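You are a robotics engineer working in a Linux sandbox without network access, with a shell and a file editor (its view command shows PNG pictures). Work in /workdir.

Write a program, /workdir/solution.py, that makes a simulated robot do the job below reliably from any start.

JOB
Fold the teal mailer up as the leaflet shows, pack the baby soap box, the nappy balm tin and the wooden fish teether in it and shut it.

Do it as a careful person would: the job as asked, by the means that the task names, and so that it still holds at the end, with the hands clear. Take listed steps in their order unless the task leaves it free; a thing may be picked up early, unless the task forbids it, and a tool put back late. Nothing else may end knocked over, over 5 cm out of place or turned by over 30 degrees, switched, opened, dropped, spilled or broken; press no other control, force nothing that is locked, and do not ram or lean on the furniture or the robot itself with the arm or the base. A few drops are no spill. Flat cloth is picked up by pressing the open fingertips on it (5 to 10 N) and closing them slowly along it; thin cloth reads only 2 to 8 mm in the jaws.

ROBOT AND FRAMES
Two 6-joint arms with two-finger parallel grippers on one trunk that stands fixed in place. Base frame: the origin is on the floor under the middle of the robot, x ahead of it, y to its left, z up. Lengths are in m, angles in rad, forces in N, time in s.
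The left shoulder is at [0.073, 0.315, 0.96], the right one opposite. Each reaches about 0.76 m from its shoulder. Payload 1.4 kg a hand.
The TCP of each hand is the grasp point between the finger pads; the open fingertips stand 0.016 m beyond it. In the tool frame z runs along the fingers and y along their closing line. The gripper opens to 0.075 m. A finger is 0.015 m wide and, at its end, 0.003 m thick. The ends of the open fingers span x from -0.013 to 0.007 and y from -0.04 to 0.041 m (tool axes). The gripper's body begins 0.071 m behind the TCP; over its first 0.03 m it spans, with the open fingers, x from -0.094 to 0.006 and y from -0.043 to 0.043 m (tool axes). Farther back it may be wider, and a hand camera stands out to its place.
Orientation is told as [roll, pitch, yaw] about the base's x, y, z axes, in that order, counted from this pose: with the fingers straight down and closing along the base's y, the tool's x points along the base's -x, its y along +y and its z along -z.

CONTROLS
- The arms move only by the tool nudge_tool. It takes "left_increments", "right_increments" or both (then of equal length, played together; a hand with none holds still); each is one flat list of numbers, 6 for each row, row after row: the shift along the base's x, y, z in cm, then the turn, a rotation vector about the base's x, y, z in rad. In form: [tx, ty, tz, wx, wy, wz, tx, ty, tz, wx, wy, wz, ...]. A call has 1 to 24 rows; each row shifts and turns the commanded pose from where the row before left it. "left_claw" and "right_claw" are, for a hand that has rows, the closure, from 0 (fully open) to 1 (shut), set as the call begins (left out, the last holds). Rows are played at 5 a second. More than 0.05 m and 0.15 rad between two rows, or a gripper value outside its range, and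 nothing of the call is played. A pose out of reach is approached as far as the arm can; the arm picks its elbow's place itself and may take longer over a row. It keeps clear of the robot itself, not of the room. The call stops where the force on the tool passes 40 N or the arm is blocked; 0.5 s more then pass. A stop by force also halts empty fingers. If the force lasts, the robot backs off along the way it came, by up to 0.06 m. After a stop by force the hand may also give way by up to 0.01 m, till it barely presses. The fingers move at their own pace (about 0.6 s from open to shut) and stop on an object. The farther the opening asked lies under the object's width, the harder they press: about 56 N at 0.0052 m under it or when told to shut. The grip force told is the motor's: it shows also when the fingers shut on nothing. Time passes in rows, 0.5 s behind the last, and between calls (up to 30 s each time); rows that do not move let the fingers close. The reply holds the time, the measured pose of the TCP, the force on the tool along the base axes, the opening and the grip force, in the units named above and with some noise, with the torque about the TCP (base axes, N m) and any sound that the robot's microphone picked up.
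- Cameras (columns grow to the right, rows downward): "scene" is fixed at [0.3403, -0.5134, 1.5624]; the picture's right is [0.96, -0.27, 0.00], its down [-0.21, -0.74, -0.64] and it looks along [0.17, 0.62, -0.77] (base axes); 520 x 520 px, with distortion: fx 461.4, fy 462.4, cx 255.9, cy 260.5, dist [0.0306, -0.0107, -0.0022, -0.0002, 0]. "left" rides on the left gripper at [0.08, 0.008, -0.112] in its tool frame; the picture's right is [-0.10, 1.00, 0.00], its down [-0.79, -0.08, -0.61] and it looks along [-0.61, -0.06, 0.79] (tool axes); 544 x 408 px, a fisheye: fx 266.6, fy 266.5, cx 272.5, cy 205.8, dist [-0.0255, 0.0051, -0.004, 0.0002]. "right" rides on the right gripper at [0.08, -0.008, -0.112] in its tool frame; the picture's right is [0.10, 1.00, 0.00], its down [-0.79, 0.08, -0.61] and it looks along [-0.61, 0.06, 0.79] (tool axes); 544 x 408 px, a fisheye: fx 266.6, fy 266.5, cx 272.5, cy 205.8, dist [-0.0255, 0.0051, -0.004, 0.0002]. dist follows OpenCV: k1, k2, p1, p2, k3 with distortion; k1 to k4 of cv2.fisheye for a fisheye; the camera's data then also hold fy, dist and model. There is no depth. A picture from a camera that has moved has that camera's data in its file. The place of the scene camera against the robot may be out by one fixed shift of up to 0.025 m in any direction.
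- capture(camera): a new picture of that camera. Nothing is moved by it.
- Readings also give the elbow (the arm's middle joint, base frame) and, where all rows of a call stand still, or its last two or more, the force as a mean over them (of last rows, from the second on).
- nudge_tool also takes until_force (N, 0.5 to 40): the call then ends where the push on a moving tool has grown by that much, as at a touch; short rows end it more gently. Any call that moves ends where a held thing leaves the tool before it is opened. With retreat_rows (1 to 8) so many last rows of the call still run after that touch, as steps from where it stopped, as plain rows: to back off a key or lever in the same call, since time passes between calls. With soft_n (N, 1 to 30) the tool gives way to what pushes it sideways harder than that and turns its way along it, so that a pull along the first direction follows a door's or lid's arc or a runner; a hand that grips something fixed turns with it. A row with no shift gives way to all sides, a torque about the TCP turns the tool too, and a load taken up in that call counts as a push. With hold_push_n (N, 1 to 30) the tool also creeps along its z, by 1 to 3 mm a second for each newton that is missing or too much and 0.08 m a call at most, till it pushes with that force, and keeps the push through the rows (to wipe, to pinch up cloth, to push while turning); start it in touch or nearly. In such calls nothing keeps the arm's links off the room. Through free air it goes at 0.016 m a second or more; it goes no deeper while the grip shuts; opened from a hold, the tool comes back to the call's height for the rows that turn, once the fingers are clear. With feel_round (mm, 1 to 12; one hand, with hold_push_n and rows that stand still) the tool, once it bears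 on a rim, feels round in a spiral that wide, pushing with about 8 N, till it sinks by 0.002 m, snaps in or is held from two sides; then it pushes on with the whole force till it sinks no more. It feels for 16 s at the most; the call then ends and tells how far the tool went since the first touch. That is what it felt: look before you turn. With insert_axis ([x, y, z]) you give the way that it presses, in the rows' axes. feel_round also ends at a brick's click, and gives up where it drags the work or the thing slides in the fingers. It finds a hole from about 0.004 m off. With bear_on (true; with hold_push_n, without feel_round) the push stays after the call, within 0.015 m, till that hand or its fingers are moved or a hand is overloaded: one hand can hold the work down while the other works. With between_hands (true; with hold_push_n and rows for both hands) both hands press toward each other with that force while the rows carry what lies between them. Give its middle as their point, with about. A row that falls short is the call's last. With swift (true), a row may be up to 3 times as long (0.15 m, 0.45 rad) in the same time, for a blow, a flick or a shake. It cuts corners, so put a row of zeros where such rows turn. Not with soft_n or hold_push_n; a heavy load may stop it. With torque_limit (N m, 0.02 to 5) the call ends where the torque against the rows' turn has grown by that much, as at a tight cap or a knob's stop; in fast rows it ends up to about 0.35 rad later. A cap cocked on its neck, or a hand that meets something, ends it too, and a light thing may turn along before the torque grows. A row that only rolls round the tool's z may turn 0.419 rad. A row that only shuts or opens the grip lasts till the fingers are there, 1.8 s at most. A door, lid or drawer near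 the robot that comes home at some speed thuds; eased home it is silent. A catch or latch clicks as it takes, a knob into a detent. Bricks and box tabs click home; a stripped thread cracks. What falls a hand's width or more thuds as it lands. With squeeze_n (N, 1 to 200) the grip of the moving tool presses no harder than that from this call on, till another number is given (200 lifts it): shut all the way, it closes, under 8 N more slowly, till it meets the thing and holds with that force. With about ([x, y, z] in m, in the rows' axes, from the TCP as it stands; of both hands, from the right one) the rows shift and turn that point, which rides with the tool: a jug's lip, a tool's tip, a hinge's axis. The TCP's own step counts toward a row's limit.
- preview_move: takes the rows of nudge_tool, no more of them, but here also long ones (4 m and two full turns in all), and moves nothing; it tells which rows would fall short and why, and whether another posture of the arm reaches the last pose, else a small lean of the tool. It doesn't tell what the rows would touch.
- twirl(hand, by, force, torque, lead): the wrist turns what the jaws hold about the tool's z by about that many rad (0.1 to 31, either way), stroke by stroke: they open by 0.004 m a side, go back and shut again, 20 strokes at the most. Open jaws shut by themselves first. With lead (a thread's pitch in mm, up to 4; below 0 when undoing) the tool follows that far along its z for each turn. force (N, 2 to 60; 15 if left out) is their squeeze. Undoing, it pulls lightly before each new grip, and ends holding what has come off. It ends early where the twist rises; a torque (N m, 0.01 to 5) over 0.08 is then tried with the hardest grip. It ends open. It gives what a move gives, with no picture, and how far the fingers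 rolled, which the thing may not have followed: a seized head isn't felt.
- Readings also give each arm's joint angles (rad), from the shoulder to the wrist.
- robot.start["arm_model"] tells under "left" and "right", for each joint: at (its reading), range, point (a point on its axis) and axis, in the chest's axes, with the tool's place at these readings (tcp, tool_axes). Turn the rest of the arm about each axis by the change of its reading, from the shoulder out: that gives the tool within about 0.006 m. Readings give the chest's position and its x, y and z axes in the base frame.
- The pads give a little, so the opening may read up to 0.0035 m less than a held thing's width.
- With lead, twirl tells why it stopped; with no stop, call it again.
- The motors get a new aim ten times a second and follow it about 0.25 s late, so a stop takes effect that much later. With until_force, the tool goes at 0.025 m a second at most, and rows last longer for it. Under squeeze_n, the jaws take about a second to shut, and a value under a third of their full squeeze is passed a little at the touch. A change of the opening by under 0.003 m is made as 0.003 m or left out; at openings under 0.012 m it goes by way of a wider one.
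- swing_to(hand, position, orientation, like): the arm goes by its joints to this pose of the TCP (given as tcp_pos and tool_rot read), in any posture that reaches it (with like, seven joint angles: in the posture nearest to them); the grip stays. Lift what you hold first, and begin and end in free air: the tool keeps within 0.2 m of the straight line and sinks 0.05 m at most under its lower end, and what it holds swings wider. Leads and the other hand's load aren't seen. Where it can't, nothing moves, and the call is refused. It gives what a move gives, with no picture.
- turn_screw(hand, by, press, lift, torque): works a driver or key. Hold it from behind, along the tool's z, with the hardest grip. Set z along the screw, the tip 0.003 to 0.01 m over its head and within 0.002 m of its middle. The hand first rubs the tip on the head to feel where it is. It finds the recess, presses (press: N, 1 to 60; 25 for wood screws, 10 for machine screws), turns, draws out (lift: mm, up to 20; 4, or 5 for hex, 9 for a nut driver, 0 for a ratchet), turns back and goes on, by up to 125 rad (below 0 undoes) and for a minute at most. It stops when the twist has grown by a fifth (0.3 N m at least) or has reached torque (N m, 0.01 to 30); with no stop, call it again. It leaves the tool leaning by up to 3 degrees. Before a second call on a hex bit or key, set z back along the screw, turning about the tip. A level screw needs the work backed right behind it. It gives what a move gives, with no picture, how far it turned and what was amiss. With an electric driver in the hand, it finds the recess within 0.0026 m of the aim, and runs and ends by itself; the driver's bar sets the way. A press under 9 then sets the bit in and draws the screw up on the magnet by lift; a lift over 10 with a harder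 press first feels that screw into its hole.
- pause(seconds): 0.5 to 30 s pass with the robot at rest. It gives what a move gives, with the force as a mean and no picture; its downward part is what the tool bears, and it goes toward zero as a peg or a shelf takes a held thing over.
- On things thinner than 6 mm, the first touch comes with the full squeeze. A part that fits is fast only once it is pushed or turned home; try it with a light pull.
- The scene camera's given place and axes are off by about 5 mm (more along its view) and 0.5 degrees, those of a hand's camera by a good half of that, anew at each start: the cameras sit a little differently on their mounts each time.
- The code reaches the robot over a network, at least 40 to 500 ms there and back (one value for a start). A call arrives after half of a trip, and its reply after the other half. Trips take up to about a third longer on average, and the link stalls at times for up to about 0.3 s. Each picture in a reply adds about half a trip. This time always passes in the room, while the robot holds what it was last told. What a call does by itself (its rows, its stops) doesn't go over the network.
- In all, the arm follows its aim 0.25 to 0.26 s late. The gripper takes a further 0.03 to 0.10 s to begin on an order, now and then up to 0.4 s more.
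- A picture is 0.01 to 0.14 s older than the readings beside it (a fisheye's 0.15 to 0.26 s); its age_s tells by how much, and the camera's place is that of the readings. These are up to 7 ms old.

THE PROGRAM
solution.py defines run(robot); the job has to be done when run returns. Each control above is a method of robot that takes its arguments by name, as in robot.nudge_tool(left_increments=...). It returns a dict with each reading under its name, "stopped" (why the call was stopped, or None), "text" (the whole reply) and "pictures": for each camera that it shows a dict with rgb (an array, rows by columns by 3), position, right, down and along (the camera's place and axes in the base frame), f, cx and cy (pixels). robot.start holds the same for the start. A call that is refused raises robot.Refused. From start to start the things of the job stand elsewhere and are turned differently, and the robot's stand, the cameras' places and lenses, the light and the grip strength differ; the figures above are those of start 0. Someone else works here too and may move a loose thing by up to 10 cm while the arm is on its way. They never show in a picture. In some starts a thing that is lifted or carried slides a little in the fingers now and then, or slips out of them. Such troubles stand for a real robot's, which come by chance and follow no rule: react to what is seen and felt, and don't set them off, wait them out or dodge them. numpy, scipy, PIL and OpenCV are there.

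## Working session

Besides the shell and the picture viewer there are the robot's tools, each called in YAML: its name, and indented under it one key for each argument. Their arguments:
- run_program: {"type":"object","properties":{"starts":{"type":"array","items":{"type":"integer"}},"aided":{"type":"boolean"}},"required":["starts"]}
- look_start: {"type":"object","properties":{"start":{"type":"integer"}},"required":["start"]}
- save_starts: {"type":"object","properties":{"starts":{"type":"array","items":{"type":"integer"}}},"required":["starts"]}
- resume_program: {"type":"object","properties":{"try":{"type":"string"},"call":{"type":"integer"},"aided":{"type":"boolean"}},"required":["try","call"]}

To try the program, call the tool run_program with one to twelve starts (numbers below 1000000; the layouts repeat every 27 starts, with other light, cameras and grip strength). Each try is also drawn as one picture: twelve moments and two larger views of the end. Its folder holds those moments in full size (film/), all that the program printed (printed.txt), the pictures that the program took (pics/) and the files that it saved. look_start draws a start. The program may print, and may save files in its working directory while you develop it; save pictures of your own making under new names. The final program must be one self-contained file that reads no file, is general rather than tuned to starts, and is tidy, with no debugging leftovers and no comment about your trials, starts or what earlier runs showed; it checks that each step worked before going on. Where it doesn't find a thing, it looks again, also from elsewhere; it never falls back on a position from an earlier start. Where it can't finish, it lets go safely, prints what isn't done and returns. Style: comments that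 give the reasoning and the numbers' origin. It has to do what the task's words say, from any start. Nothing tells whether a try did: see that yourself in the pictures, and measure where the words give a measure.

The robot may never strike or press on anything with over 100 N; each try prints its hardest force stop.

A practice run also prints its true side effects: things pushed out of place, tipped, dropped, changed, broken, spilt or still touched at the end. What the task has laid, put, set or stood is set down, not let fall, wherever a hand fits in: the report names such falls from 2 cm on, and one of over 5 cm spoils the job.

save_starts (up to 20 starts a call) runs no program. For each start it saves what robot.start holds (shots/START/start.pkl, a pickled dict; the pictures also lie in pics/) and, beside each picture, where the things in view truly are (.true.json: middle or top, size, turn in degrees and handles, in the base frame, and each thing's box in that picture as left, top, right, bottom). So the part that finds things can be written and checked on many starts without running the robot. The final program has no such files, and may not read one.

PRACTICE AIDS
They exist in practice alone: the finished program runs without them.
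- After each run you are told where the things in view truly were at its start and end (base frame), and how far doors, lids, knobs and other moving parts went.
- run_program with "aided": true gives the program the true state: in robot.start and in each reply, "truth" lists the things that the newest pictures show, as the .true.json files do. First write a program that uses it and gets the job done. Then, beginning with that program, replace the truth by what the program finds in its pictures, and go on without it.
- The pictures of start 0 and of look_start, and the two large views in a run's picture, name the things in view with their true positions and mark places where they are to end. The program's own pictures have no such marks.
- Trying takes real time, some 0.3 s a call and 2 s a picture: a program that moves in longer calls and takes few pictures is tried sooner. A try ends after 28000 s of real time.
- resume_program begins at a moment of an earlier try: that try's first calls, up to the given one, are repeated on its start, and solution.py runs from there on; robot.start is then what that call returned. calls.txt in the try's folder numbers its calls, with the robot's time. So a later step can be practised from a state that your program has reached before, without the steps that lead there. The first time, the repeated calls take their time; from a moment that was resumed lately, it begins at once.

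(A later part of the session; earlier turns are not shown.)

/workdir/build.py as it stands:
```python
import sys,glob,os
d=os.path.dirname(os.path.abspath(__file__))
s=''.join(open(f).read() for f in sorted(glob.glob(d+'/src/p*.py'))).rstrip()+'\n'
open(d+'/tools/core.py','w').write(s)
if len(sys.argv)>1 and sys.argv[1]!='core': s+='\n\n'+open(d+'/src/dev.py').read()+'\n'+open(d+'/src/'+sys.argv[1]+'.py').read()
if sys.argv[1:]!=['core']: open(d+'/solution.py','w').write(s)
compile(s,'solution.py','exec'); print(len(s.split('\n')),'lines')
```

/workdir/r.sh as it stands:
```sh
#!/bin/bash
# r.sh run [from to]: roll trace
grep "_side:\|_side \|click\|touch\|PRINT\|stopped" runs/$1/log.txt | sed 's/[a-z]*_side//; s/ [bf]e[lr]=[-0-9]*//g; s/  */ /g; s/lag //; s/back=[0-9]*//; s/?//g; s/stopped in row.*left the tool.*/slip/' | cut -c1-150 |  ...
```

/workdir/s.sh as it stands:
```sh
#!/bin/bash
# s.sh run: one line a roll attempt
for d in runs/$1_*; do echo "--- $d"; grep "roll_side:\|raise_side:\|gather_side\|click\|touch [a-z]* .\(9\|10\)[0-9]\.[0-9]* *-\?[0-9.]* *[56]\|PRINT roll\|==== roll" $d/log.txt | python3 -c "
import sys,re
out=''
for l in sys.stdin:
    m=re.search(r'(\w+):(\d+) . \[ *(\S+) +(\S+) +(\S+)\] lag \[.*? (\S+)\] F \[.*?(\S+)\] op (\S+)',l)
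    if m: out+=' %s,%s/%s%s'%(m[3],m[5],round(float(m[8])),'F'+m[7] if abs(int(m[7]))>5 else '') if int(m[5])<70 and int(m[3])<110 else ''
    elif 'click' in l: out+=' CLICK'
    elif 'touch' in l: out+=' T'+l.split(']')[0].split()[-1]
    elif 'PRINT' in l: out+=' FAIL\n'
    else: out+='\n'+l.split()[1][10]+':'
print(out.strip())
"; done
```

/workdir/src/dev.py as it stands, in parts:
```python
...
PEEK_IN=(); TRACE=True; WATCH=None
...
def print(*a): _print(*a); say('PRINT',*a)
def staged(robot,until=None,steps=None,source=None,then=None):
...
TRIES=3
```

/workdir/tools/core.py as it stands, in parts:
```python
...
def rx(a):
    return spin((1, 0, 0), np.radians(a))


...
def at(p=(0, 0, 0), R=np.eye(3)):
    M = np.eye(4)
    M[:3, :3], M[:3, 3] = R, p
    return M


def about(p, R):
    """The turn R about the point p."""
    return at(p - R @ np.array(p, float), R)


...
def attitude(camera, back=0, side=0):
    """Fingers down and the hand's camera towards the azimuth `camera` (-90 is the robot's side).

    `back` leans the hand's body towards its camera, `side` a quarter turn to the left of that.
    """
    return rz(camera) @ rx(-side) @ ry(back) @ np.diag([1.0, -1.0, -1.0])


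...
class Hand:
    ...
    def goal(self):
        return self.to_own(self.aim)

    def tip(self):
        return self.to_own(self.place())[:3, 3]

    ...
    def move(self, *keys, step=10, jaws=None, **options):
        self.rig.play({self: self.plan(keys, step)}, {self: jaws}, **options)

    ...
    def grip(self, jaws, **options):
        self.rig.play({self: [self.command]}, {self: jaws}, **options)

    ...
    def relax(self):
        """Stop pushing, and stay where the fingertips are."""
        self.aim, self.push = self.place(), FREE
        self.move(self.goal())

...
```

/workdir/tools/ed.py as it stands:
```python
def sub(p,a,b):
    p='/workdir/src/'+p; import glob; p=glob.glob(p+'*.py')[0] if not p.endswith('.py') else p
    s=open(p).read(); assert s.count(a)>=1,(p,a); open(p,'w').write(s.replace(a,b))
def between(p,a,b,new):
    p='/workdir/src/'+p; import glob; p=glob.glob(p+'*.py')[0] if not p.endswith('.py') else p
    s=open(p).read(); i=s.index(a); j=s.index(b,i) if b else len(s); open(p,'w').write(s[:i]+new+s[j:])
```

run_program:
  starts: [1,15,21,18,26,3]
  aided: true

```text
start 1: the program ran to its end; ended at 663 s after 455 calls; force stops 0; side effects: none; picture: runs/111_start1/film.png
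truly, at the start (base frame, m): teal mailer middle [0.41, -0.003, 0.741], turned -109.0 degrees; baby soap box middle [0.739, 0.185, 0.749], turned -154.0 degrees; teal mailer inside top [0.414, -0.004, 0.743], turned -109.0 degrees; nappy balm tin middle [0.506, 0.282, 0.749], turned 142.0 degrees; wooden fish teether middle [0.5, -0.291, 0.749], turned -83.0 degrees; teal mailer left front ear middle [0.374, 0.141, 0.741], turned to -0.0 degrees (shut 90.0, open 0.0); teal mailer left wall top middle [0.464, 0.153, 0.741], turned to 0.0 degrees (shut 90.0, open 0.0); teal mailer left inner wall middle [0.475, 0.183, 0.741], turned to 0.0 degrees (shut 90.0, open 0.0); teal mailer left outer wall middle [0.454, 0.123, 0.741], turned to -0.0 degrees (shut 90.0, open 0.0); teal mailer right front ear middle [0.292, -0.092, 0.741], turned to -0.0 degrees (shut 90.0, open 0.0); teal mailer front wall middle [0.332, 0.025, 0.741], turned to -0.0 degrees (shut 90.0, open 0.0); teal mailer right outer wall middle [0.366, -0.128, 0.741], turned to -0.0 degrees (shut 90.0, open 0.0); teal mailer right wall top middle [0.356, -0.158, 0.741], turned to 0.0 degrees (shut 90.0, open 0.0); teal mailer right inner wall middle [0.345, -0.188, 0.741], turned to 0.0 degrees (shut 90.0, open 0.0); teal mailer left back ear middle [0.528, 0.087, 0.741], turned to 0.0 degrees (shut 90.0, open 0.0); teal mailer right back ear middle [0.446, -0.146, 0.741], turned to 0.0 degrees (shut 90.0, open 0.0)
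truly, at the end (base frame, m): teal mailer middle [0.485, -0.038, 0.741], turned -92.0 degrees; teal mailer inside top [0.489, -0.039, 0.743], turned -92.0 degrees; nappy balm tin middle [0.545, 0.307, 0.749], turned 142.0 degrees; wooden fish teether middle [0.553, -0.313, 0.749], turned -1.0 degrees; teal mailer front wall middle [0.431, -0.037, 0.77], turned to 90.2 degrees (shut 90.0, open 0.0); teal mailer left inner wall middle [0.488, 0.058, 0.772], turned to 96.8 degrees (shut 90.0, open 0.0); teal mailer left wall top middle [0.488, 0.062, 0.8], turned to 82.4 degrees (shut 90.0, open 0.0); teal mailer left outer wall middle [0.488, 0.065, 0.771], turned to 89.6 degrees (shut 90.0, open 0.0); teal mailer back wall middle [0.54, -0.04, 0.771], turned to 88.4 degrees (shut 90.0, open 0.0); teal mailer lid middle [0.565, -0.041, 0.846], turned to -26.1 degrees (shut 90.0, open 0.0); teal mailer right front ear middle [0.428, -0.16, 0.769], turned to -0.0 degrees (shut 90.0, open 0.0); teal mailer left lid wing middle [0.569, 0.072, 0.847], turned to 1.1 degrees (shut 90.0, open 0.0); teal mailer right outer wall middle [0.481, -0.171, 0.742], turned to 0.1 degrees (shut 90.0, open 0.0); teal mailer right back ear middle [0.544, -0.163, 0.769], turned to -18.4 degrees (shut 90.0, open 0.0); teal mailer right lid wing middle [0.558, -0.153, 0.849], turned to 11.7 degrees (shut 90.0, open 0.0); teal mailer right wall top middle [0.48, -0.203, 0.742], turned to 0.3 degrees (shut 90.0, open 0.0)
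truly, parts that move: teal mailer left front ear turns from 90 (shut) to 0 (open) degrees: -0 at the start, -0 to 166 on the way, 89.5 at the end; teal mailer left wall top turns from 90 (shut) to 0 (open) degrees: 0 at the start, 0 to 86.7 on the way, 82.4 at the end; teal mailer left inner wall turns from 90 (shut) to 0 (open) degrees: 0 at the start, 0 to 111.2 on the way, 96.8 at the end; teal mailer left outer wall turns from 90 (shut) to 0 (open) degrees: -0 at the start, -0 to 90.4 on the way, 89.6 at the end; teal mailer right front ear turns from 90 (shut) to 0 (open) degrees: -0 at the start, -0 to -0 on the way, -0 at the end; teal mailer front wall turns from 90 (shut) to 0 (open) degrees: -0 at the start, -0 to 116.7 on the way, 90.2 at the end; teal mailer right outer wall turns from 90 (shut) to 0 (open) degrees: -0 at the start, -0 to 2.8 on the way, 0.1 at the end; teal mailer right wall top turns from 90 (shut) to 0 (open) degrees: 0 at the start, 0 to 0.4 on the way, 0.3 at the end
roll_side: the left side wall has not locked; trying again
fold_ears: the left hand missed the front wall; trying again
fold_ears: the left hand missed the front wall; trying again
FAILED in fold_ears_right 452 Failed('the left hand missed the front wall')

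start 15: the program ran to its end; ended at 1368 s after 943 calls; force stops 0; side effects: gift mailer lid is still touched; gift mailer left dust is still touched; gift mailer left roll is still touched; picture: runs/111_start15/film.png
truly, at the start (base frame, m): teal mailer middle [0.398, 0.097, 0.741], turned -104.0 degrees; baby soap box middle [0.689, 0.457, 0.749], turned 110.0 degrees; teal mailer inside top [0.402, 0.096, 0.743], turned -104.0 degrees; nappy balm tin middle [0.53, 0.39, 0.749], turned -118.0 degrees; wooden fish teether middle [0.469, -0.148, 0.749], turned 128.0 degrees; teal mailer right front ear middle [0.29, -0.005, 0.741], turned to -0.0 degrees (shut 90.0, open 0.0); teal mailer right outer wall middle [0.367, -0.032, 0.741], turned to 0.0 degrees (shut 90.0, open 0.0); teal mailer right wall top middle [0.359, -0.064, 0.741], turned to 0.0 degrees (shut 90.0, open 0.0); teal mailer right inner wall middle [0.352, -0.095, 0.741], turned to 0.0 degrees (shut 90.0, open 0.0); teal mailer front wall middle [0.318, 0.116, 0.741], turned to -0.0 degrees (shut 90.0, open 0.0); teal mailer right back ear middle [0.448, -0.043, 0.741], turned to 0.0 degrees (shut 90.0, open 0.0); teal mailer back wall middle [0.479, 0.077, 0.741], turned to -0.0 degrees (shut 90.0, open 0.0); teal mailer right lid wing middle [0.532, -0.052, 0.741], turned to 0.0 degrees (shut 90.0, open 0.0); teal mailer left front ear middle [0.348, 0.236, 0.741], turned to -0.0 degrees (shut 90.0, open 0.0); teal mailer left outer wall middle [0.429, 0.225, 0.741], turned to -0.0 degrees (shut 90.0, open 0.0); teal mailer lid middle [0.558, 0.058, 0.741], turned to -0.0 degrees (shut 90.0, open 0.0)
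truly, at the end (base frame, m): teal mailer middle [0.465, 0.064, 0.741], turned -44.0 degrees; baby soap box middle [0.425, 0.108, 0.752], turned -138.0 degrees; nappy balm tin middle [0.511, 0.012, 0.753], turned -74.0 degrees; teal mailer left wall top middle [0.393, 0.134, 0.799], turned to 94.8 degrees (shut 90.0, open 0.0); teal mailer left lid wing middle [0.401, 0.123, 0.79], turned to 104.0 degrees (shut 90.0, open 0.0); teal mailer left front ear middle [0.371, 0.112, 0.77], turned to 89.5 degrees (shut 90.0, open 0.0); teal mailer left outer wall middle [0.39, 0.136, 0.771], turned to 89.6 degrees (shut 90.0, open 0.0); teal mailer tuck flap middle [0.43, 0.028, 0.795], turned to 98.0 degrees (shut 90.0, open 0.0); teal mailer lid middle [0.467, 0.066, 0.81], turned to 78.5 degrees (shut 90.0, open 0.0); teal mailer front wall middle [0.427, 0.025, 0.77], turned to 89.0 degrees (shut 90.0, open 0.0); teal mailer right lid wing middle [0.53, -0.002, 0.79], turned to 88.2 degrees (shut 90.0, open 0.0); teal mailer right wall top middle [0.536, -0.006, 0.799], turned to 90.9 degrees (shut 90.0, open 0.0); teal mailer right front ear middle [0.515, -0.028, 0.77], turned to 89.5 degrees (shut 90.0, open 0.0); teal mailer right outer wall middle [0.539, -0.008, 0.771], turned to 89.5 degrees (shut 90.0, open 0.0); teal mailer back wall middle [0.502, 0.103, 0.771], turned to 89.7 degrees (shut 90.0, open 0.0); mailer leaflet middle [0.846, 0.104, 0.873], turned -76.0 degrees
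truly, parts that move: teal mailer right front ear turns from 90 (shut) to 0 (open) degrees: -0 at the start, -0 to 172 on the way, 89.5 at the end; teal mailer right outer wall turns from 90 (shut) to 0 (open) degrees: 0 at the start, 0 to 90.5 on the way, 89.5 at the end; teal mailer right wall top turns from 90 (shut) to 0 (open) degrees: 0 at the start, 0 to 98.3 on the way, 90.9 at the end; teal mailer right inner wall turns from 90 (shut) to 0 (open) degrees: 0 at the start, 0 to 111.1 on the way, 88.9 at the end; teal mailer front wall turns from 90 (shut) to 0 (open) degrees: -0 at the start, -0 to 116.1 on the way, 89 at the end; teal mailer right back ear turns from 90 (shut) to 0 (open) degrees: 0 at the start, -78.8 to 167.8 on the way, 89.5 at the end; teal mailer back wall turns from 90 (shut) to 0 (open) degrees: -0 at the start, -0 to 161.6 on the way, 89.7 at the end; teal mailer right lid wing turns from 90 (shut) to 0 (open) degrees: 0 at the start, -14.1 to 165 on the way, 88.2 at the end
roll_side: the left side wall has not locked; trying again
roll_side: the right side wall has not locked; trying again
roll_side: the right side wall has not locked; trying again
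shut_lid: the lid does not go down; trying again
shut_lid: the lid does not go down; trying again
FAILED in shut_lid 940 Failed('the lid does not go down')

start 21: the program ran to its end; ended at 1220 s after 795 calls; force stops 0; side effects: none; picture: runs/111_start21/film.png
truly, at the start (base frame, m): teal mailer middle [0.467, 0.036, 0.741], turned -93.0 degrees; baby soap box middle [0.678, 0.281, 0.749], turned 83.0 degrees; teal mailer inside top [0.471, 0.035, 0.743], turned -93.0 degrees; nappy balm tin middle [0.575, 0.341, 0.749], turned -167.0 degrees; wooden fish teether middle [0.507, -0.328, 0.749], turned -121.0 degrees; teal mailer right front ear middle [0.38, -0.084, 0.741], turned to -0.0 degrees (shut 90.0, open 0.0); teal mailer front wall middle [0.385, 0.04, 0.741], turned to -0.0 degrees (shut 90.0, open 0.0); teal mailer right outer wall middle [0.461, -0.097, 0.741], turned to -0.0 degrees (shut 90.0, open 0.0); teal mailer right wall top middle [0.459, -0.129, 0.741], turned to 0.0 degrees (shut 90.0, open 0.0); teal mailer right inner wall middle [0.458, -0.161, 0.741], turned to 0.0 degrees (shut 90.0, open 0.0); teal mailer left front ear middle [0.392, 0.163, 0.741], turned to -0.0 degrees (shut 90.0, open 0.0); teal mailer right back ear middle [0.543, -0.092, 0.741], turned to 0.0 degrees (shut 90.0, open 0.0); teal mailer back wall middle [0.55, 0.032, 0.741], turned to -0.0 degrees (shut 90.0, open 0.0); teal mailer left outer wall middle [0.474, 0.168, 0.741], turned to -0.0 degrees (shut 90.0, open 0.0); teal mailer left inner wall middle [0.477, 0.232, 0.741], turned to 0.0 degrees (shut 90.0, open 0.0); teal mailer left wall top middle [0.475, 0.2, 0.741], turned to 0.0 degrees (shut 90.0, open 0.0)
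truly, at the end (base frame, m): teal mailer right wall top middle [0.443, -0.109, 0.799], turned to 93.1 degrees (shut 90.0, open 0.0); teal mailer right lid wing middle [0.442, -0.101, 0.776], turned to 88.9 degrees (shut 90.0, open 0.0); teal mailer right outer wall middle [0.443, -0.112, 0.771], turned to 89.5 degrees (shut 90.0, open 0.0); teal mailer right inner wall middle [0.442, -0.105, 0.771], turned to 86.2 degrees (shut 90.0, open 0.0); teal mailer lid middle [0.428, -0.01, 0.797], turned to 91.4 degrees (shut 90.0, open 0.0); teal mailer front wall middle [0.374, -0.018, 0.77], turned to 89.3 degrees (shut 90.0, open 0.0); teal mailer tuck flap middle [0.377, -0.017, 0.769], turned to 88.1 degrees (shut 90.0, open 0.0); teal mailer back wall middle [0.481, -0.002, 0.771], turned to 91.1 degrees (shut 90.0, open 0.0); teal mailer left wall top middle [0.413, 0.09, 0.8], turned to 89.4 degrees (shut 90.0, open 0.0); teal mailer left lid wing middle [0.415, 0.082, 0.776], turned to 88.9 degrees (shut 90.0, open 0.0); teal mailer left outer wall middle [0.413, 0.093, 0.771], turned to 89.5 degrees (shut 90.0, open 0.0); teal mailer left inner wall middle [0.414, 0.086, 0.771], turned to 89.9 degrees (shut 90.0, open 0.0)
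truly, parts that move: teal mailer right front ear turns from 90 (shut) to 0 (open) degrees: -0 at the start, -0 to 172 on the way, 89.5 at the end; teal mailer front wall turns from 90 (shut) to 0 (open) degrees: -0 at the start, -0 to 116.7 on the way, 89.3 at the end; teal mailer right outer wall turns from 90 (shut) to 0 (open) degrees: -0 at the start, -0 to 90.5 on the way, 89.5 at the end; teal mailer right wall top turns from 90 (shut) to 0 (open) degrees: 0 at the start, 0 to 98.7 on the way, 93.1 at the end; teal mailer right inner wall turns from 90 (shut) to 0 (open) degrees: 0 at the start, 0 to 111.3 on the way, 86.2 at the end; teal mailer left front ear turns from 90 (shut) to 0 (open) degrees: -0 at the start, -0 to 160.9 on the way, 89.5 at the end; teal mailer right back ear turns from 90 (shut) to 0 (open) degrees: 0 at the start, -78.9 to 171.1 on the way, 89.5 at the end; teal mailer back wall turns from 90 (shut) to 0 (open) degrees: -0 at the start, -0 to 161.8 on the way, 91.1 at the end
shut_lid: the lid has not stayed shut; trying again
shut_lid: the lid has not stayed shut; trying again
FAILED in shut_lid 792 Failed('the lid has not stayed shut')

start 18: the program ran to its end; ended at 751 s after 544 calls; force stops 0; side effects: gift mailer front is still touched; picture: runs/111_start18/film.png
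truly, at the start (base frame, m): teal mailer middle [0.563, 0.039, 0.741], turned 81.0 degrees; baby soap box middle [0.508, 0.395, 0.749], turned -120.0 degrees; teal mailer inside top [0.559, 0.04, 0.743], turned 81.0 degrees; nappy balm tin middle [0.363, 0.484, 0.749], turned -72.0 degrees; wooden fish teether middle [0.442, -0.382, 0.749], turned 17.0 degrees; teal mailer left lid wing middle [0.383, -0.049, 0.741], turned to 0.0 degrees (shut 90.0, open 0.0); teal mailer tuck flap middle [0.323, 0.075, 0.741], turned to -0.0 degrees (shut 90.0, open 0.0); teal mailer right lid wing middle [0.416, 0.175, 0.741], turned to 0.0 degrees (shut 90.0, open 0.0); teal mailer lid middle [0.4, 0.063, 0.741], turned to -0.0 degrees (shut 90.0, open 0.0); teal mailer left back ear middle [0.464, -0.071, 0.741], turned to 0.0 degrees (shut 90.0, open 0.0); teal mailer right back ear middle [0.5, 0.173, 0.741], turned to 0.0 degrees (shut 90.0, open 0.0); teal mailer back wall middle [0.48, 0.051, 0.741], turned to -0.0 degrees (shut 90.0, open 0.0); teal mailer left outer wall middle [0.543, -0.092, 0.741], turned to -0.0 degrees (shut 90.0, open 0.0); teal mailer left wall top middle [0.538, -0.124, 0.741], turned to 0.0 degrees (shut 90.0, open 0.0); teal mailer left inner wall middle [0.534, -0.156, 0.741], turned to 0.0 degrees (shut 90.0, open 0.0); teal mailer right outer wall middle [0.582, 0.17, 0.741], turned to -0.0 degrees (shut 90.0, open 0.0)
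truly, at the end (base frame, m): teal mailer middle [0.441, -0.001, 0.741], turned -86.0 degrees; baby soap box middle [0.508, 0.395, 0.749], turned -120.0 degrees; teal mailer inside top [0.445, 0.0, 0.743], turned -86.0 degrees; nappy balm tin middle [0.363, 0.484, 0.749], turned -72.0 degrees; wooden fish teether middle [0.442, -0.382, 0.749], turned 17.0 degrees; teal mailer front wall middle [0.386, -0.005, 0.77], turned to 89.3 degrees (shut 90.0, open 0.0); teal mailer right front ear middle [0.395, -0.128, 0.769], turned to 0.0 degrees (shut 90.0, open 0.0); teal mailer right outer wall middle [0.45, -0.133, 0.742], turned to 0.2 degrees (shut 90.0, open 0.0); teal mailer back wall middle [0.498, 0.004, 0.77], turned to 83.5 degrees (shut 90.0, open 0.0); teal mailer right wall top middle [0.453, -0.165, 0.742], turned to 0.1 degrees (shut 90.0, open 0.0); teal mailer right back ear middle [0.514, -0.118, 0.768], turned to -18.4 degrees (shut 90.0, open 0.0); teal mailer left inner wall middle [0.433, 0.111, 0.802], turned to 67.5 degrees (shut 90.0, open 0.0); teal mailer left wall top middle [0.431, 0.138, 0.79], turned to 44.1 degrees (shut 90.0, open 0.0); teal mailer left front ear middle [0.403, 0.098, 0.769], turned to 86.0 degrees (shut 90.0, open 0.0); teal mailer right inner wall middle [0.455, -0.197, 0.742], turned to 0.0 degrees (shut 90.0, open 0.0); teal mailer right lid wing middle [0.535, -0.107, 0.846], turned to 14.5 degrees (shut 90.0, open 0.0)
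truly, parts that move: teal mailer left lid wing turns from 90 (shut) to 0 (open) degrees: 0 at the start, 0 to 1.6 on the way, 1.1 at the end; teal mailer tuck flap turns from 90 (shut) to 0 (open) degrees: -0 at the start, -0 to 0.3 on the way, 0.2 at the end; teal mailer right lid wing turns from 90 (shut) to 0 (open) degrees: 0 at the start, -13.5 to 97 on the way, 14.5 at the end; teal mailer lid turns from 90 (shut) to 0 (open) degrees: -0 at the start, -55 to 5.4 on the way, -28.6 at the end; teal mailer left back ear turns from 90 (shut) to 0 (open) degrees: 0 at the start, -39.4 to 162.8 on the way, 83.2 at the end; teal mailer right back ear turns from 90 (shut) to 0 (open) degrees: 0 at the start, -78.9 to 0.6 on the way, -18.4 at the end; teal mailer back wall turns from 90 (shut) to 0 (open) degrees: -0 at the start, -0 to 161.5 on the way, 83.5 at the end; teal mailer left outer wall turns from 90 (shut) to 0 (open) degrees: -0 at the start, -0 to 90.4 on the way, 51.8 at the end
roll_side: the left side wall has not locked; trying again
roll_side: the left side wall has not locked; trying again
FAILED in roll_side_left 541 Failed('the left side wall has not locked')

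start 26: the program ran to its end; ended at 987 s after 654 calls; force stops 0; side effects: none; picture: runs/111_start26/film.png
truly, at the start (base frame, m): teal mailer middle [0.521, -0.086, 0.741], turned 139.0 degrees; baby soap box middle [0.484, 0.229, 0.749], turned -114.0 degrees; teal mailer inside top [0.519, -0.089, 0.743], turned 139.0 degrees; nappy balm tin middle [0.578, 0.209, 0.749], turned -11.0 degrees; wooden fish teether middle [0.479, -0.567, 0.749], turned -28.0 degrees; teal mailer tuck flap middle [0.362, -0.269, 0.741], turned to -0.0 degrees (shut 90.0, open 0.0); teal mailer lid middle [0.413, -0.21, 0.741], turned to -0.0 degrees (shut 90.0, open 0.0); teal mailer left lid wing middle [0.498, -0.285, 0.741], turned to 0.0 degrees (shut 90.0, open 0.0); teal mailer right lid wing middle [0.327, -0.136, 0.741], turned to 0.0 degrees (shut 90.0, open 0.0); teal mailer back wall middle [0.466, -0.149, 0.741], turned to -0.0 degrees (shut 90.0, open 0.0); teal mailer left back ear middle [0.561, -0.229, 0.741], turned to 0.0 degrees (shut 90.0, open 0.0); teal mailer right back ear middle [0.374, -0.066, 0.741], turned to 0.0 degrees (shut 90.0, open 0.0); teal mailer left outer wall middle [0.621, -0.173, 0.741], turned to -0.0 degrees (shut 90.0, open 0.0); teal mailer right outer wall middle [0.421, 0.001, 0.741], turned to -0.0 degrees (shut 90.0, open 0.0); teal mailer left wall top middle [0.645, -0.194, 0.741], turned to 0.0 degrees (shut 90.0, open 0.0); teal mailer right wall top middle [0.397, 0.022, 0.741], turned to 0.0 degrees (shut 90.0, open 0.0)
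truly, at the end (base frame, m): teal mailer middle [0.426, -0.009, 0.741], turned -90.0 degrees; baby soap box middle [0.491, 0.246, 0.749], turned 178.0 degrees; teal mailer inside top [0.43, -0.009, 0.743], turned -90.0 degrees; nappy balm tin middle [0.454, 0.371, 0.749], turned -11.0 degrees; wooden fish teether middle [0.479, -0.567, 0.749], turned -28.0 degrees; teal mailer left outer wall middle [0.426, 0.094, 0.771], turned to 89.5 degrees (shut 90.0, open 0.0); teal mailer left wall top middle [0.426, 0.091, 0.799], turned to 91.3 degrees (shut 90.0, open 0.0); teal mailer left inner wall middle [0.426, 0.087, 0.771], turned to 88.0 degrees (shut 90.0, open 0.0); teal mailer left front ear middle [0.396, 0.091, 0.769], turned to 89.5 degrees (shut 90.0, open 0.0); teal mailer left lid wing middle [0.507, 0.104, 0.846], turned to 0.9 degrees (shut 90.0, open 0.0); teal mailer back wall middle [0.48, -0.009, 0.771], turned to 89.3 degrees (shut 90.0, open 0.0); teal mailer front wall middle [0.372, -0.009, 0.77], turned to 89.8 degrees (shut 90.0, open 0.0); teal mailer lid middle [0.507, -0.009, 0.845], turned to -28.9 degrees (shut 90.0, open 0.0); teal mailer tuck flap middle [0.545, -0.009, 0.913], turned to 0.1 degrees (shut 90.0, open 0.0); teal mailer right lid wing middle [0.504, -0.122, 0.847], turned to 9.8 degrees (shut 90.0, open 0.0); teal mailer right wall top middle [0.426, -0.109, 0.799], turned to 90.9 degrees (shut 90.0, open 0.0)
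truly, parts that move: teal mailer tuck flap turns from 90 (shut) to 0 (open) degrees: -0 at the start, -0 to 0.1 on the way, 0.1 at the end; teal mailer lid turns from 90 (shut) to 0 (open) degrees: -0 at the start, -55 to 3.9 on the way, -28.9 at the end; teal mailer left lid wing turns from 90 (shut) to 0 (open) degrees: 0 at the start, 0 to 1.6 on the way, 0.9 at the end; teal mailer right lid wing turns from 90 (shut) to 0 (open) degrees: 0 at the start, -14 to 88.8 on the way, 9.8 at the end; teal mailer back wall turns from 90 (shut) to 0 (open) degrees: -0 at the start, -0 to 161.5 on the way, 89.3 at the end; teal mailer left back ear turns from 90 (shut) to 0 (open) degrees: 0 at the start, -40.1 to 169 on the way, 89.5 at the end; teal mailer right back ear turns from 90 (shut) to 0 (open) degrees: 0 at the start, -78.9 to 167.3 on the way, 89.5 at the end; teal mailer left outer wall turns from 90 (shut) to 0 (open) degrees: -0 at the start, -0 to 90.4 on the way, 89.5 at the end
roll_side: the right side wall has not locked; trying again
roll_side: the right side wall has not locked; trying again
pack: a move was stopped (stopped in row 6 (left hand): the held thing left the tool; the commanded pose is now the measured one); trying again
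pack: a move was stopped (stopped in row 2 (left hand): the held thing left the tool; the commanded pose is now the measured one); trying again
FAILED in pack_soap 651 Failed('a move was stopped (stopped in row 4 (left hand): the held thing left the tool; the commanded pose is now the measured one)')

start 3: the program ran to its end; ended at 683 s after 450 calls; force stops 0; side effects: gift mailer front is still touched; picture: runs/111_start3/film.png
truly, at the start (base frame, m): teal mailer middle [0.425, -0.005, 0.741], turned -33.0 degrees; baby soap box middle [0.639, 0.298, 0.749], turned 55.0 degrees; teal mailer inside top [0.427, -0.002, 0.743], turned -33.0 degrees; nappy balm tin middle [0.313, 0.283, 0.749], turned 126.0 degrees; wooden fish teether middle [0.446, -0.379, 0.749], turned -23.0 degrees; teal mailer left lid wing middle [0.421, 0.195, 0.741], turned to 0.0 degrees (shut 90.0, open 0.0); teal mailer left back ear middle [0.366, 0.131, 0.741], turned to 0.0 degrees (shut 90.0, open 0.0); teal mailer front wall middle [0.38, -0.074, 0.741], turned to 0.0 degrees (shut 90.0, open 0.0); teal mailer left inner wall middle [0.26, 0.103, 0.741], turned to 0.0 degrees (shut 90.0, open 0.0); teal mailer left wall top middle [0.287, 0.085, 0.741], turned to 0.0 degrees (shut 90.0, open 0.0); teal mailer left front ear middle [0.277, -0.005, 0.741], turned to -0.0 degrees (shut 90.0, open 0.0); teal mailer left outer wall middle [0.314, 0.068, 0.741], turned to -0.0 degrees (shut 90.0, open 0.0); teal mailer right front ear middle [0.484, -0.141, 0.741], turned to -0.0 degrees (shut 90.0, open 0.0); teal mailer lid middle [0.515, 0.133, 0.741], turned to -0.0 degrees (shut 90.0, open 0.0); teal mailer back wall middle [0.471, 0.065, 0.741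], turned to -0.0 degrees (shut 90.0, open 0.0); teal mailer tuck flap middle [0.558, 0.198, 0.741], turned to -0.0 degrees (shut 90.0, open 0.0)
truly, at the end (base frame, m): teal mailer middle [0.425, 0.003, 0.741], turned -90.0 degrees; baby soap box middle [0.425, 0.384, 0.749], turned 0.0 degrees; teal mailer inside top [0.429, 0.003, 0.743], turned -90.0 degrees; nappy balm tin middle [0.515, 0.322, 0.749], turned 66.0 degrees; wooden fish teether middle [0.446, -0.379, 0.749], turned -23.0 degrees; teal mailer front wall middle [0.371, 0.003, 0.77], turned to 88.5 degrees (shut 90.0, open 0.0); teal mailer right front ear middle [0.371, -0.121, 0.769], turned to 0.0 degrees (shut 90.0, open 0.0); teal mailer right outer wall middle [0.425, -0.13, 0.742], turned to 0.3 degrees (shut 90.0, open 0.0); teal mailer back wall middle [0.483, 0.003, 0.77], turned to 83.2 degrees (shut 90.0, open 0.0); teal mailer right wall top middle [0.425, -0.162, 0.742], turned to 0.4 degrees (shut 90.0, open 0.0); teal mailer right back ear middle [0.49, -0.12, 0.768], turned to -18.4 degrees (shut 90.0, open 0.0); teal mailer left inner wall middle [0.425, 0.115, 0.802], turned to 71.9 degrees (shut 90.0, open 0.0); teal mailer left wall top middle [0.425, 0.142, 0.791], turned to 39.4 degrees (shut 90.0, open 0.0); teal mailer left front ear middle [0.394, 0.105, 0.77], turned to 85.3 degrees (shut 90.0, open 0.0); teal mailer right inner wall middle [0.425, -0.194, 0.742], turned to -0.0 degrees (shut 90.0, open 0.0); teal mailer lid middle [0.515, 0.003, 0.843], turned to -26.9 degrees (shut 90.0, open 0.0)
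truly, parts that move: teal mailer left lid wing turns from 90 (shut) to 0 (open) degrees: 0 at the start, 0 to 2 on the way, 1 at the end; teal mailer left back ear turns from 90 (shut) to 0 (open) degrees: 0 at the start, -39.3 to 166.9 on the way, 85.5 at the end; teal mailer front wall turns from 90 (shut) to 0 (open) degrees: 0 at the start, 0 to 116.7 on the way, 88.5 at the end; teal mailer left inner wall turns from 90 (shut) to 0 (open) degrees: 0 at the start, 0 to 122 on the way, 71.9 at the end; teal mailer left wall top turns from 90 (shut) to 0 (open) degrees: 0 at the start, 0 to 73 on the way, 39.4 at the end; teal mailer left front ear turns from 90 (shut) to 0 (open) degrees: -0 at the start, -0 to 159.7 on the way, 85.3 at the end; teal mailer left outer wall turns from 90 (shut) to 0 (open) degrees: -0 at the start, -0 to 90.5 on the way, 51.8 at the end; teal mailer right front ear turns from 90 (shut) to 0 (open) degrees: -0 at the start, -0 to -0 on the way, 0 at the end
roll_side: the left side wall has not locked; trying again
roll_side: the mailer does not look as it should; trying again
FAILED in roll_side_left 447 Failed('the mailer does not look as it should')
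```

```bash
cd /workdir && ./s.sh 111 | cut -c1-400; ./r.sh 111_start3 11 32
```

```text
--- runs/111_start1
T4.3
l: 53,39/3 52,35/3F26 80,68/22 84,67/68 86,49/68 85,50/48 95,56/31 92,15/31 96,16/22 99,19/15 101,19/9 102,19/9F19 104,18/8 103,19/8F26 104,19/26 T64.7 95,63/0F25 FAIL
 77,52/75 82,45/58 90,49/48 99,54/31 93,14/31 97,15/23 101,18/13 102,18/9 104,18/9F17 105,18/9 105,17/9F22 105,18/26 CLICK T63.5
--- runs/111_start15
T6.1
l: 52,40/3F7 53,37/3F26 82,67/22 83,66/68 86,50/68 86,51/48 94,56/29 92,16/30 95,17/22 99,18/14 101,19/8 100,20/8F18 102,18/8 102,19/8F26 100,19/26 T67. 79,61/0F22 FAIL
 77,53/75 81,45/58 89,48/48 98,53/31 93,14/31 97,14/22 100,17/16 102,17/9 101,15/9F12 102,13/9 102,7/9F14 102,6/26 CLICK T65.6
r: 48,47/3F9 45,39/3F17 82,68/22 84,66/68 86,49/68 87,50/48 95,55/31 92,14/31 96,17/23 99,19/14F-8 101,19/9 101,20/9F10 102,19/9 102,18/9F15 102,20/26 T63.3 100,64/0F25 FAIL
 72,58/75 81,47/58 89,50/48 97,55/31 90,16/31 93,16/23 98,18/14 99,18/8 98,19/8F17 99,18/8 99,17/8F22 99,17/26 T63.6 97,64/0F27 FAIL
 70,56/75 80,45/58 89,48/48 97,54/31 90,14/31 93,16/23 97,17/13 98,17/9 CLICK 98,16/9F14 98,16/26 T63.1
--- runs/111_start18
T5.2 T4.3
l: 53,38/2 55,35/2F26 81,67/22 84,66/68 86,50/68 86,50/48 94,57/29 92,16/30 94,17/22 98,20/14 100,20/9 99,21/9F18 101,20/9 100,21/9F22 98,20/26 T65.9 75,60/0F20 FAIL
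 76,54/75 81,46/58 89,49/48 98,55/31 92,15/31 96,15/22 99,19/15 101,19/9 101,20/9F18 102,19/9 103,19/9F24 101,20/26 T65.1 81,61/0F24 FAIL
 78,54/75 81,46/58 89,49/48 98,54/31 92,15/31 96,16/22 100,18/13 101,19/9 100,20/9F18 102,19/9 102,18/9F22 101,18/26 T66.2 79,61/0F23
--- runs/111_start21
l: 53,41/3F6 53,37/3F24 81,68/22 86,66/68 87,50/68 87,50/48 95,56/31 92,15/31 95,17/23 99,19/14 101,19/9 101,18/9F12 103,17/9 CLICK 102,16/9F18 103,15/26 T64.
r: 51,47/3F9 47,40/3F20 83,68/21 84,66/68 85,50/68 87,51/48 95,56/31 92,16/31 96,20/22 101,21/14F-6 101,23/9 102,21/9 102,23/9 102,20/10F9 100,24/26 CLICK T61.6
--- runs/111_start26
l: 56,40/3 57,37/3F25 82,68/22 85,66/68 87,49/68 87,50/48 96,54/31 92,16/31 97,17/21 99,19/15 101,19/9 101,18/9F14 102,17/9 102,11/9F12 103,11/26 CLICK T64.1
r: 50,48/3F10 46,40/3F20 83,67/22 84,66/68 86,49/68 86,50/48 95,55/31 91,15/31 95,18/23 99,22/15 101,22/9 101,22/9F12 104,20/9F-8 101,21/9F18 99,23/26 T63.5 98,63/0F23 FAIL
 75,56/75 81,47/58 89,50/48 97,55/31 89,15/31 94,16/23 97,19/13 99,19/9 97,21/8F18 99,19/8 98,19/8F21 98,19/26 T63.4 95,63/0F26 FAIL
 75,55/75 80,45/58 89,49/48 97,55/31 89,15/31 94,16/23 97,18/13 99,18/9 CLICK 100,16/9F11 100,16/26 T63.7
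--- runs/111_start3
l: 54,39/3 55,36/3F24 82,68/22 85,66/68 86,49/68 87,51/48 97,56/29 93,16/29 96,16/23 99,18/15 101,18/9 101,20/9F18 102,18/9 105,18/9F24 104,18/26 T65.3 90,62/0F24 FAIL
 78,53/75 81,46/58 90,48/48 98,53/31 93,14/31 97,15/22 100,16/15 102,16/9 102,16/9F19 104,14/9 103,14/9F28 99,14/26 T67.1 79,61/0F23 FAIL
 77,52/75 81,44/58 89,48/48 97,52/31 93,14/31 97,14/22 101,15/14 102,17/9 101,17/8F16 103,15/8 102,15/8F25 100,16/26 T66.5 79,61/0F23
#205 touch right [148.9 173.3 3.3] F [2. 4. 2.]
#222 touch left [ 18.4 -31.2 6.5] F [-3. 0. 17.]
#272 touch right [ 41.1 -50.2 35.9] F [ 0. -0. 8.]
 #304 :1513 l [250 -10 70] [0 0 0] F [-1 -4 1] op 0.0 
 #305 :1514 l [244 -10 8] [-2 0 -1] F [ 0 -1 2] op 0.0 
 #306 :1515 r [ 54 -57 39] [-5 0 5] F [-3 1 5] op 2.7 
 #307 :1516 l [210 -9 16] [-2 -1 1] F [ 3 3 -2] op 0.0 
 #308 :1517 r [ 55 -58 36] [-12 1 0] F [ 8 0 24] op 2.7 
 #309 :1519 l [187 -8 63] [-3 -2 2] F [ 2 3 -2] op 0.0 
 #310 :1521 l [186 -9 71] [-2 -1 2] F [ 1 2 -1] op 44.2 
 #311 :1522 l [127 -10 97] [-4 0 0] F [ 1 -2 0] op 44.2 
#313 look left 274/300 err (1 2 -0.3) moved (1 -2 -0.2) front 87/90 back 80/79 lid -28/-26 ol 86/86 | off: wr 6/13 
 #315 :1527 l [116 -10 96] [-2 0 -1] F [ 2 -1 0] op 22.1 
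 #316 :1528 l [ 82 -10 68] [-4 0 -3] F [ 3 -2 2] op 22.1 
 #317 :1532 l [85 -9 66] [-1 -1 0] F [-2 3 1] op 68.0 
 #318 :1533 l [ 86 -10 49] [ 0 0 -2] F [ 0 -1 3] op 68.0 
 #319 :1565 l [87 -8 51] [ 0 -2 -1] F [-2 3 1] op 48.3 
 #320 :1565 l [97 -8 56] [-3 -2 0] F [-1 5 -1] op 29.2 
 #321 :1566 l [ 93 -12 16] [-2 2 -2] F [ 0 -2 3] op 29.2 
 #322 :1569 l [ 96 -10 16] [-3 0 1] F [-1 3 -2] op 23.1 
 #323 :1570 l [ 99 -11 18] [-2 1 2] F [-1 2 0] op 15.3 
 #324 :1575 l [101 -11 18] [-4 1 2] F [2 0 0] op 8.8 
```

```bash
cd /workdir && python3 - <<'E'
import sys; sys.path.insert(0,'tools')
from ed import *
between('p6',"    # A firm squeeze brings them over the slots.","    u, v, _ = hand.tip()\n    hand.grip(26","""    # The squeeze brings them over the slots, but they would skip back as it ends. Rocking makes
    # the pads slip, so that they walk down and drag the tabs in.
    hand.grip(0, squeeze_n=13)
    for _ in range(3):
        M = at(hand.tip(), hand.goal()[:3, :3])
        if 'click' not in rig.heard and M[2, 3] > 8:
            hand.move((M, (0, 0, -20)), (about(M[:3, 3], rx(18)) @ M, (0, 0, -22)), (M, (0, 0, -22)), step=5)
    hand.relax()
""")
E
cat > src/x_r.py <<'E'
ORACLE=False; PEEK_IN=('roll',); TRIES=1; WATCH=[n+s for n in ('outer','top','inner') for s in(' left',' right')]+['back']
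def run(robot):
    staged(robot,until='pack_soap' if robot.start['time_s']>0 else 'fold_ears_right')
E
python3 build.py x_r; grep "==== roll" runs/111_start*/log.txt; python3 -c "
import sys; sys.path.insert(0,'tools')
from core import *
print(rx(18)@attitude(-90,18)[:,2], attitude(-90,36)[:,2])"
```

```text
2077 lines
runs/111_start1/log.txt:==== roll_side_left at call 309, t=454, real 367
runs/111_start15/log.txt:==== roll_side_left at call 294, t=442, real 347
runs/111_start15/log.txt:==== roll_side_right at call 425, t=641, real 587
runs/111_start18/log.txt:==== roll_side_left at call 393, t=540, real 439
runs/111_start21/log.txt:==== roll_side_left at call 307, t=503, real 391
runs/111_start21/log.txt:==== roll_side_right at call 388, t=631, real 544
runs/111_start26/log.txt:==== roll_side_left at call 360, t=553, real 423
runs/111_start26/log.txt:==== roll_side_right at call 440, t=676, real 565
runs/111_start3/log.txt:==== roll_side_left at call 303, t=450, real 365
[-1.89218337e-17  5.87785252e-01 -8.09016994e-01] [-3.59914664e-17  5.87785252e-01 -8.09016994e-01]
```

resume_program:
  try: "111_start3"
  call: 303
  aided: true

```text
start 3: the program ran to its end; ended at 634 s after 170 calls; force stops 0; side effects: gift mailer front is still touched; picture: runs/112_start3/film.png
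truly, at the start (base frame, m): teal mailer middle [0.425, -0.005, 0.741], turned -33.0 degrees; baby soap box middle [0.639, 0.298, 0.749], turned 55.0 degrees; teal mailer inside top [0.427, -0.002, 0.743], turned -33.0 degrees; nappy balm tin middle [0.313, 0.283, 0.749], turned 126.0 degrees; wooden fish teether middle [0.446, -0.379, 0.749], turned -23.0 degrees; teal mailer left lid wing middle [0.421, 0.195, 0.741], turned to 0.0 degrees (shut 90.0, open 0.0); teal mailer left back ear middle [0.366, 0.131, 0.741], turned to 0.0 degrees (shut 90.0, open 0.0); teal mailer front wall middle [0.38, -0.074, 0.741], turned to 0.0 degrees (shut 90.0, open 0.0); teal mailer left inner wall middle [0.26, 0.103, 0.741], turned to 0.0 degrees (shut 90.0, open 0.0); teal mailer left wall top middle [0.287, 0.085, 0.741], turned to 0.0 degrees (shut 90.0, open 0.0); teal mailer left front ear middle [0.277, -0.005, 0.741], turned to -0.0 degrees (shut 90.0, open 0.0); teal mailer left outer wall middle [0.314, 0.068, 0.741], turned to -0.0 degrees (shut 90.0, open 0.0); teal mailer right front ear middle [0.484, -0.141, 0.741], turned to -0.0 degrees (shut 90.0, open 0.0); teal mailer lid middle [0.515, 0.133, 0.741], turned to -0.0 degrees (shut 90.0, open 0.0); teal mailer back wall middle [0.471, 0.065, 0.741], turned to -0.0 degrees (shut 90.0, open 0.0); teal mailer tuck flap middle [0.558, 0.198, 0.741], turned to -0.0 degrees (shut 90.0, open 0.0)
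truly, at the end (base frame, m): teal mailer middle [0.423, -0.003, 0.742], turned -90.0 degrees; baby soap box middle [0.425, 0.384, 0.749], turned 0.0 degrees; teal mailer inside top [0.427, -0.003, 0.743], turned -90.0 degrees; nappy balm tin middle [0.515, 0.322, 0.749], turned 66.0 degrees; wooden fish teether middle [0.446, -0.379, 0.749], turned -23.0 degrees; teal mailer front wall middle [0.369, -0.003, 0.77], turned to 89.6 degrees (shut 90.0, open 0.0); teal mailer left inner wall middle [0.422, 0.093, 0.772], turned to 99.2 degrees (shut 90.0, open 0.0); teal mailer left wall top middle [0.422, 0.097, 0.8], turned to 80.0 degrees (shut 90.0, open 0.0); teal mailer left outer wall middle [0.422, 0.1, 0.771], turned to 89.6 degrees (shut 90.0, open 0.0); teal mailer back wall middle [0.477, -0.003, 0.771], turned to 89.2 degrees (shut 90.0, open 0.0); teal mailer lid middle [0.504, -0.003, 0.845], turned to -29.3 degrees (shut 90.0, open 0.0); teal mailer right wall top middle [0.423, -0.103, 0.799], turned to 93.6 degrees (shut 90.0, open 0.0); teal mailer right front ear middle [0.393, -0.103, 0.769], turned to 89.5 degrees (shut 90.0, open 0.0); teal mailer left lid wing middle [0.503, 0.11, 0.846], turned to 1.0 degrees (shut 90.0, open 0.0); teal mailer right inner wall middle [0.423, -0.1, 0.771], turned to 85.7 degrees (shut 90.0, open 0.0); teal mailer right lid wing middle [0.501, -0.116, 0.848], turned to 12.1 degrees (shut 90.0, open 0.0)
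truly, parts that move: teal mailer left lid wing turns from 90 (shut) to 0 (open) degrees: 0 at the start, 0 to 2 on the way, 1 at the end; teal mailer left back ear turns from 90 (shut) to 0 (open) degrees: 0 at the start, -39.3 to 166.9 on the way, 89.5 at the end; teal mailer front wall turns from 90 (shut) to 0 (open) degrees: 0 at the start, 0 to 116.7 on the way, 89.6 at the end; teal mailer left inner wall turns from 90 (shut) to 0 (open) degrees: 0 at the start, 0 to 111.4 on the way, 99.2 at the end; teal mailer left wall top turns from 90 (shut) to 0 (open) degrees: 0 at the start, 0 to 80.2 on the way, 80 at the end; teal mailer left front ear turns from 90 (shut) to 0 (open) degrees: -0 at the start, -0 to 159.7 on the way, 89.5 at the end; teal mailer left outer wall turns from 90 (shut) to 0 (open) degrees: -0 at the start, -0 to 90.4 on the way, 89.6 at the end; teal mailer right front ear turns from 90 (shut) to 0 (open) degrees: -0 at the start, -0 to 169.1 on the way, 89.5 at the end
ok 473
```

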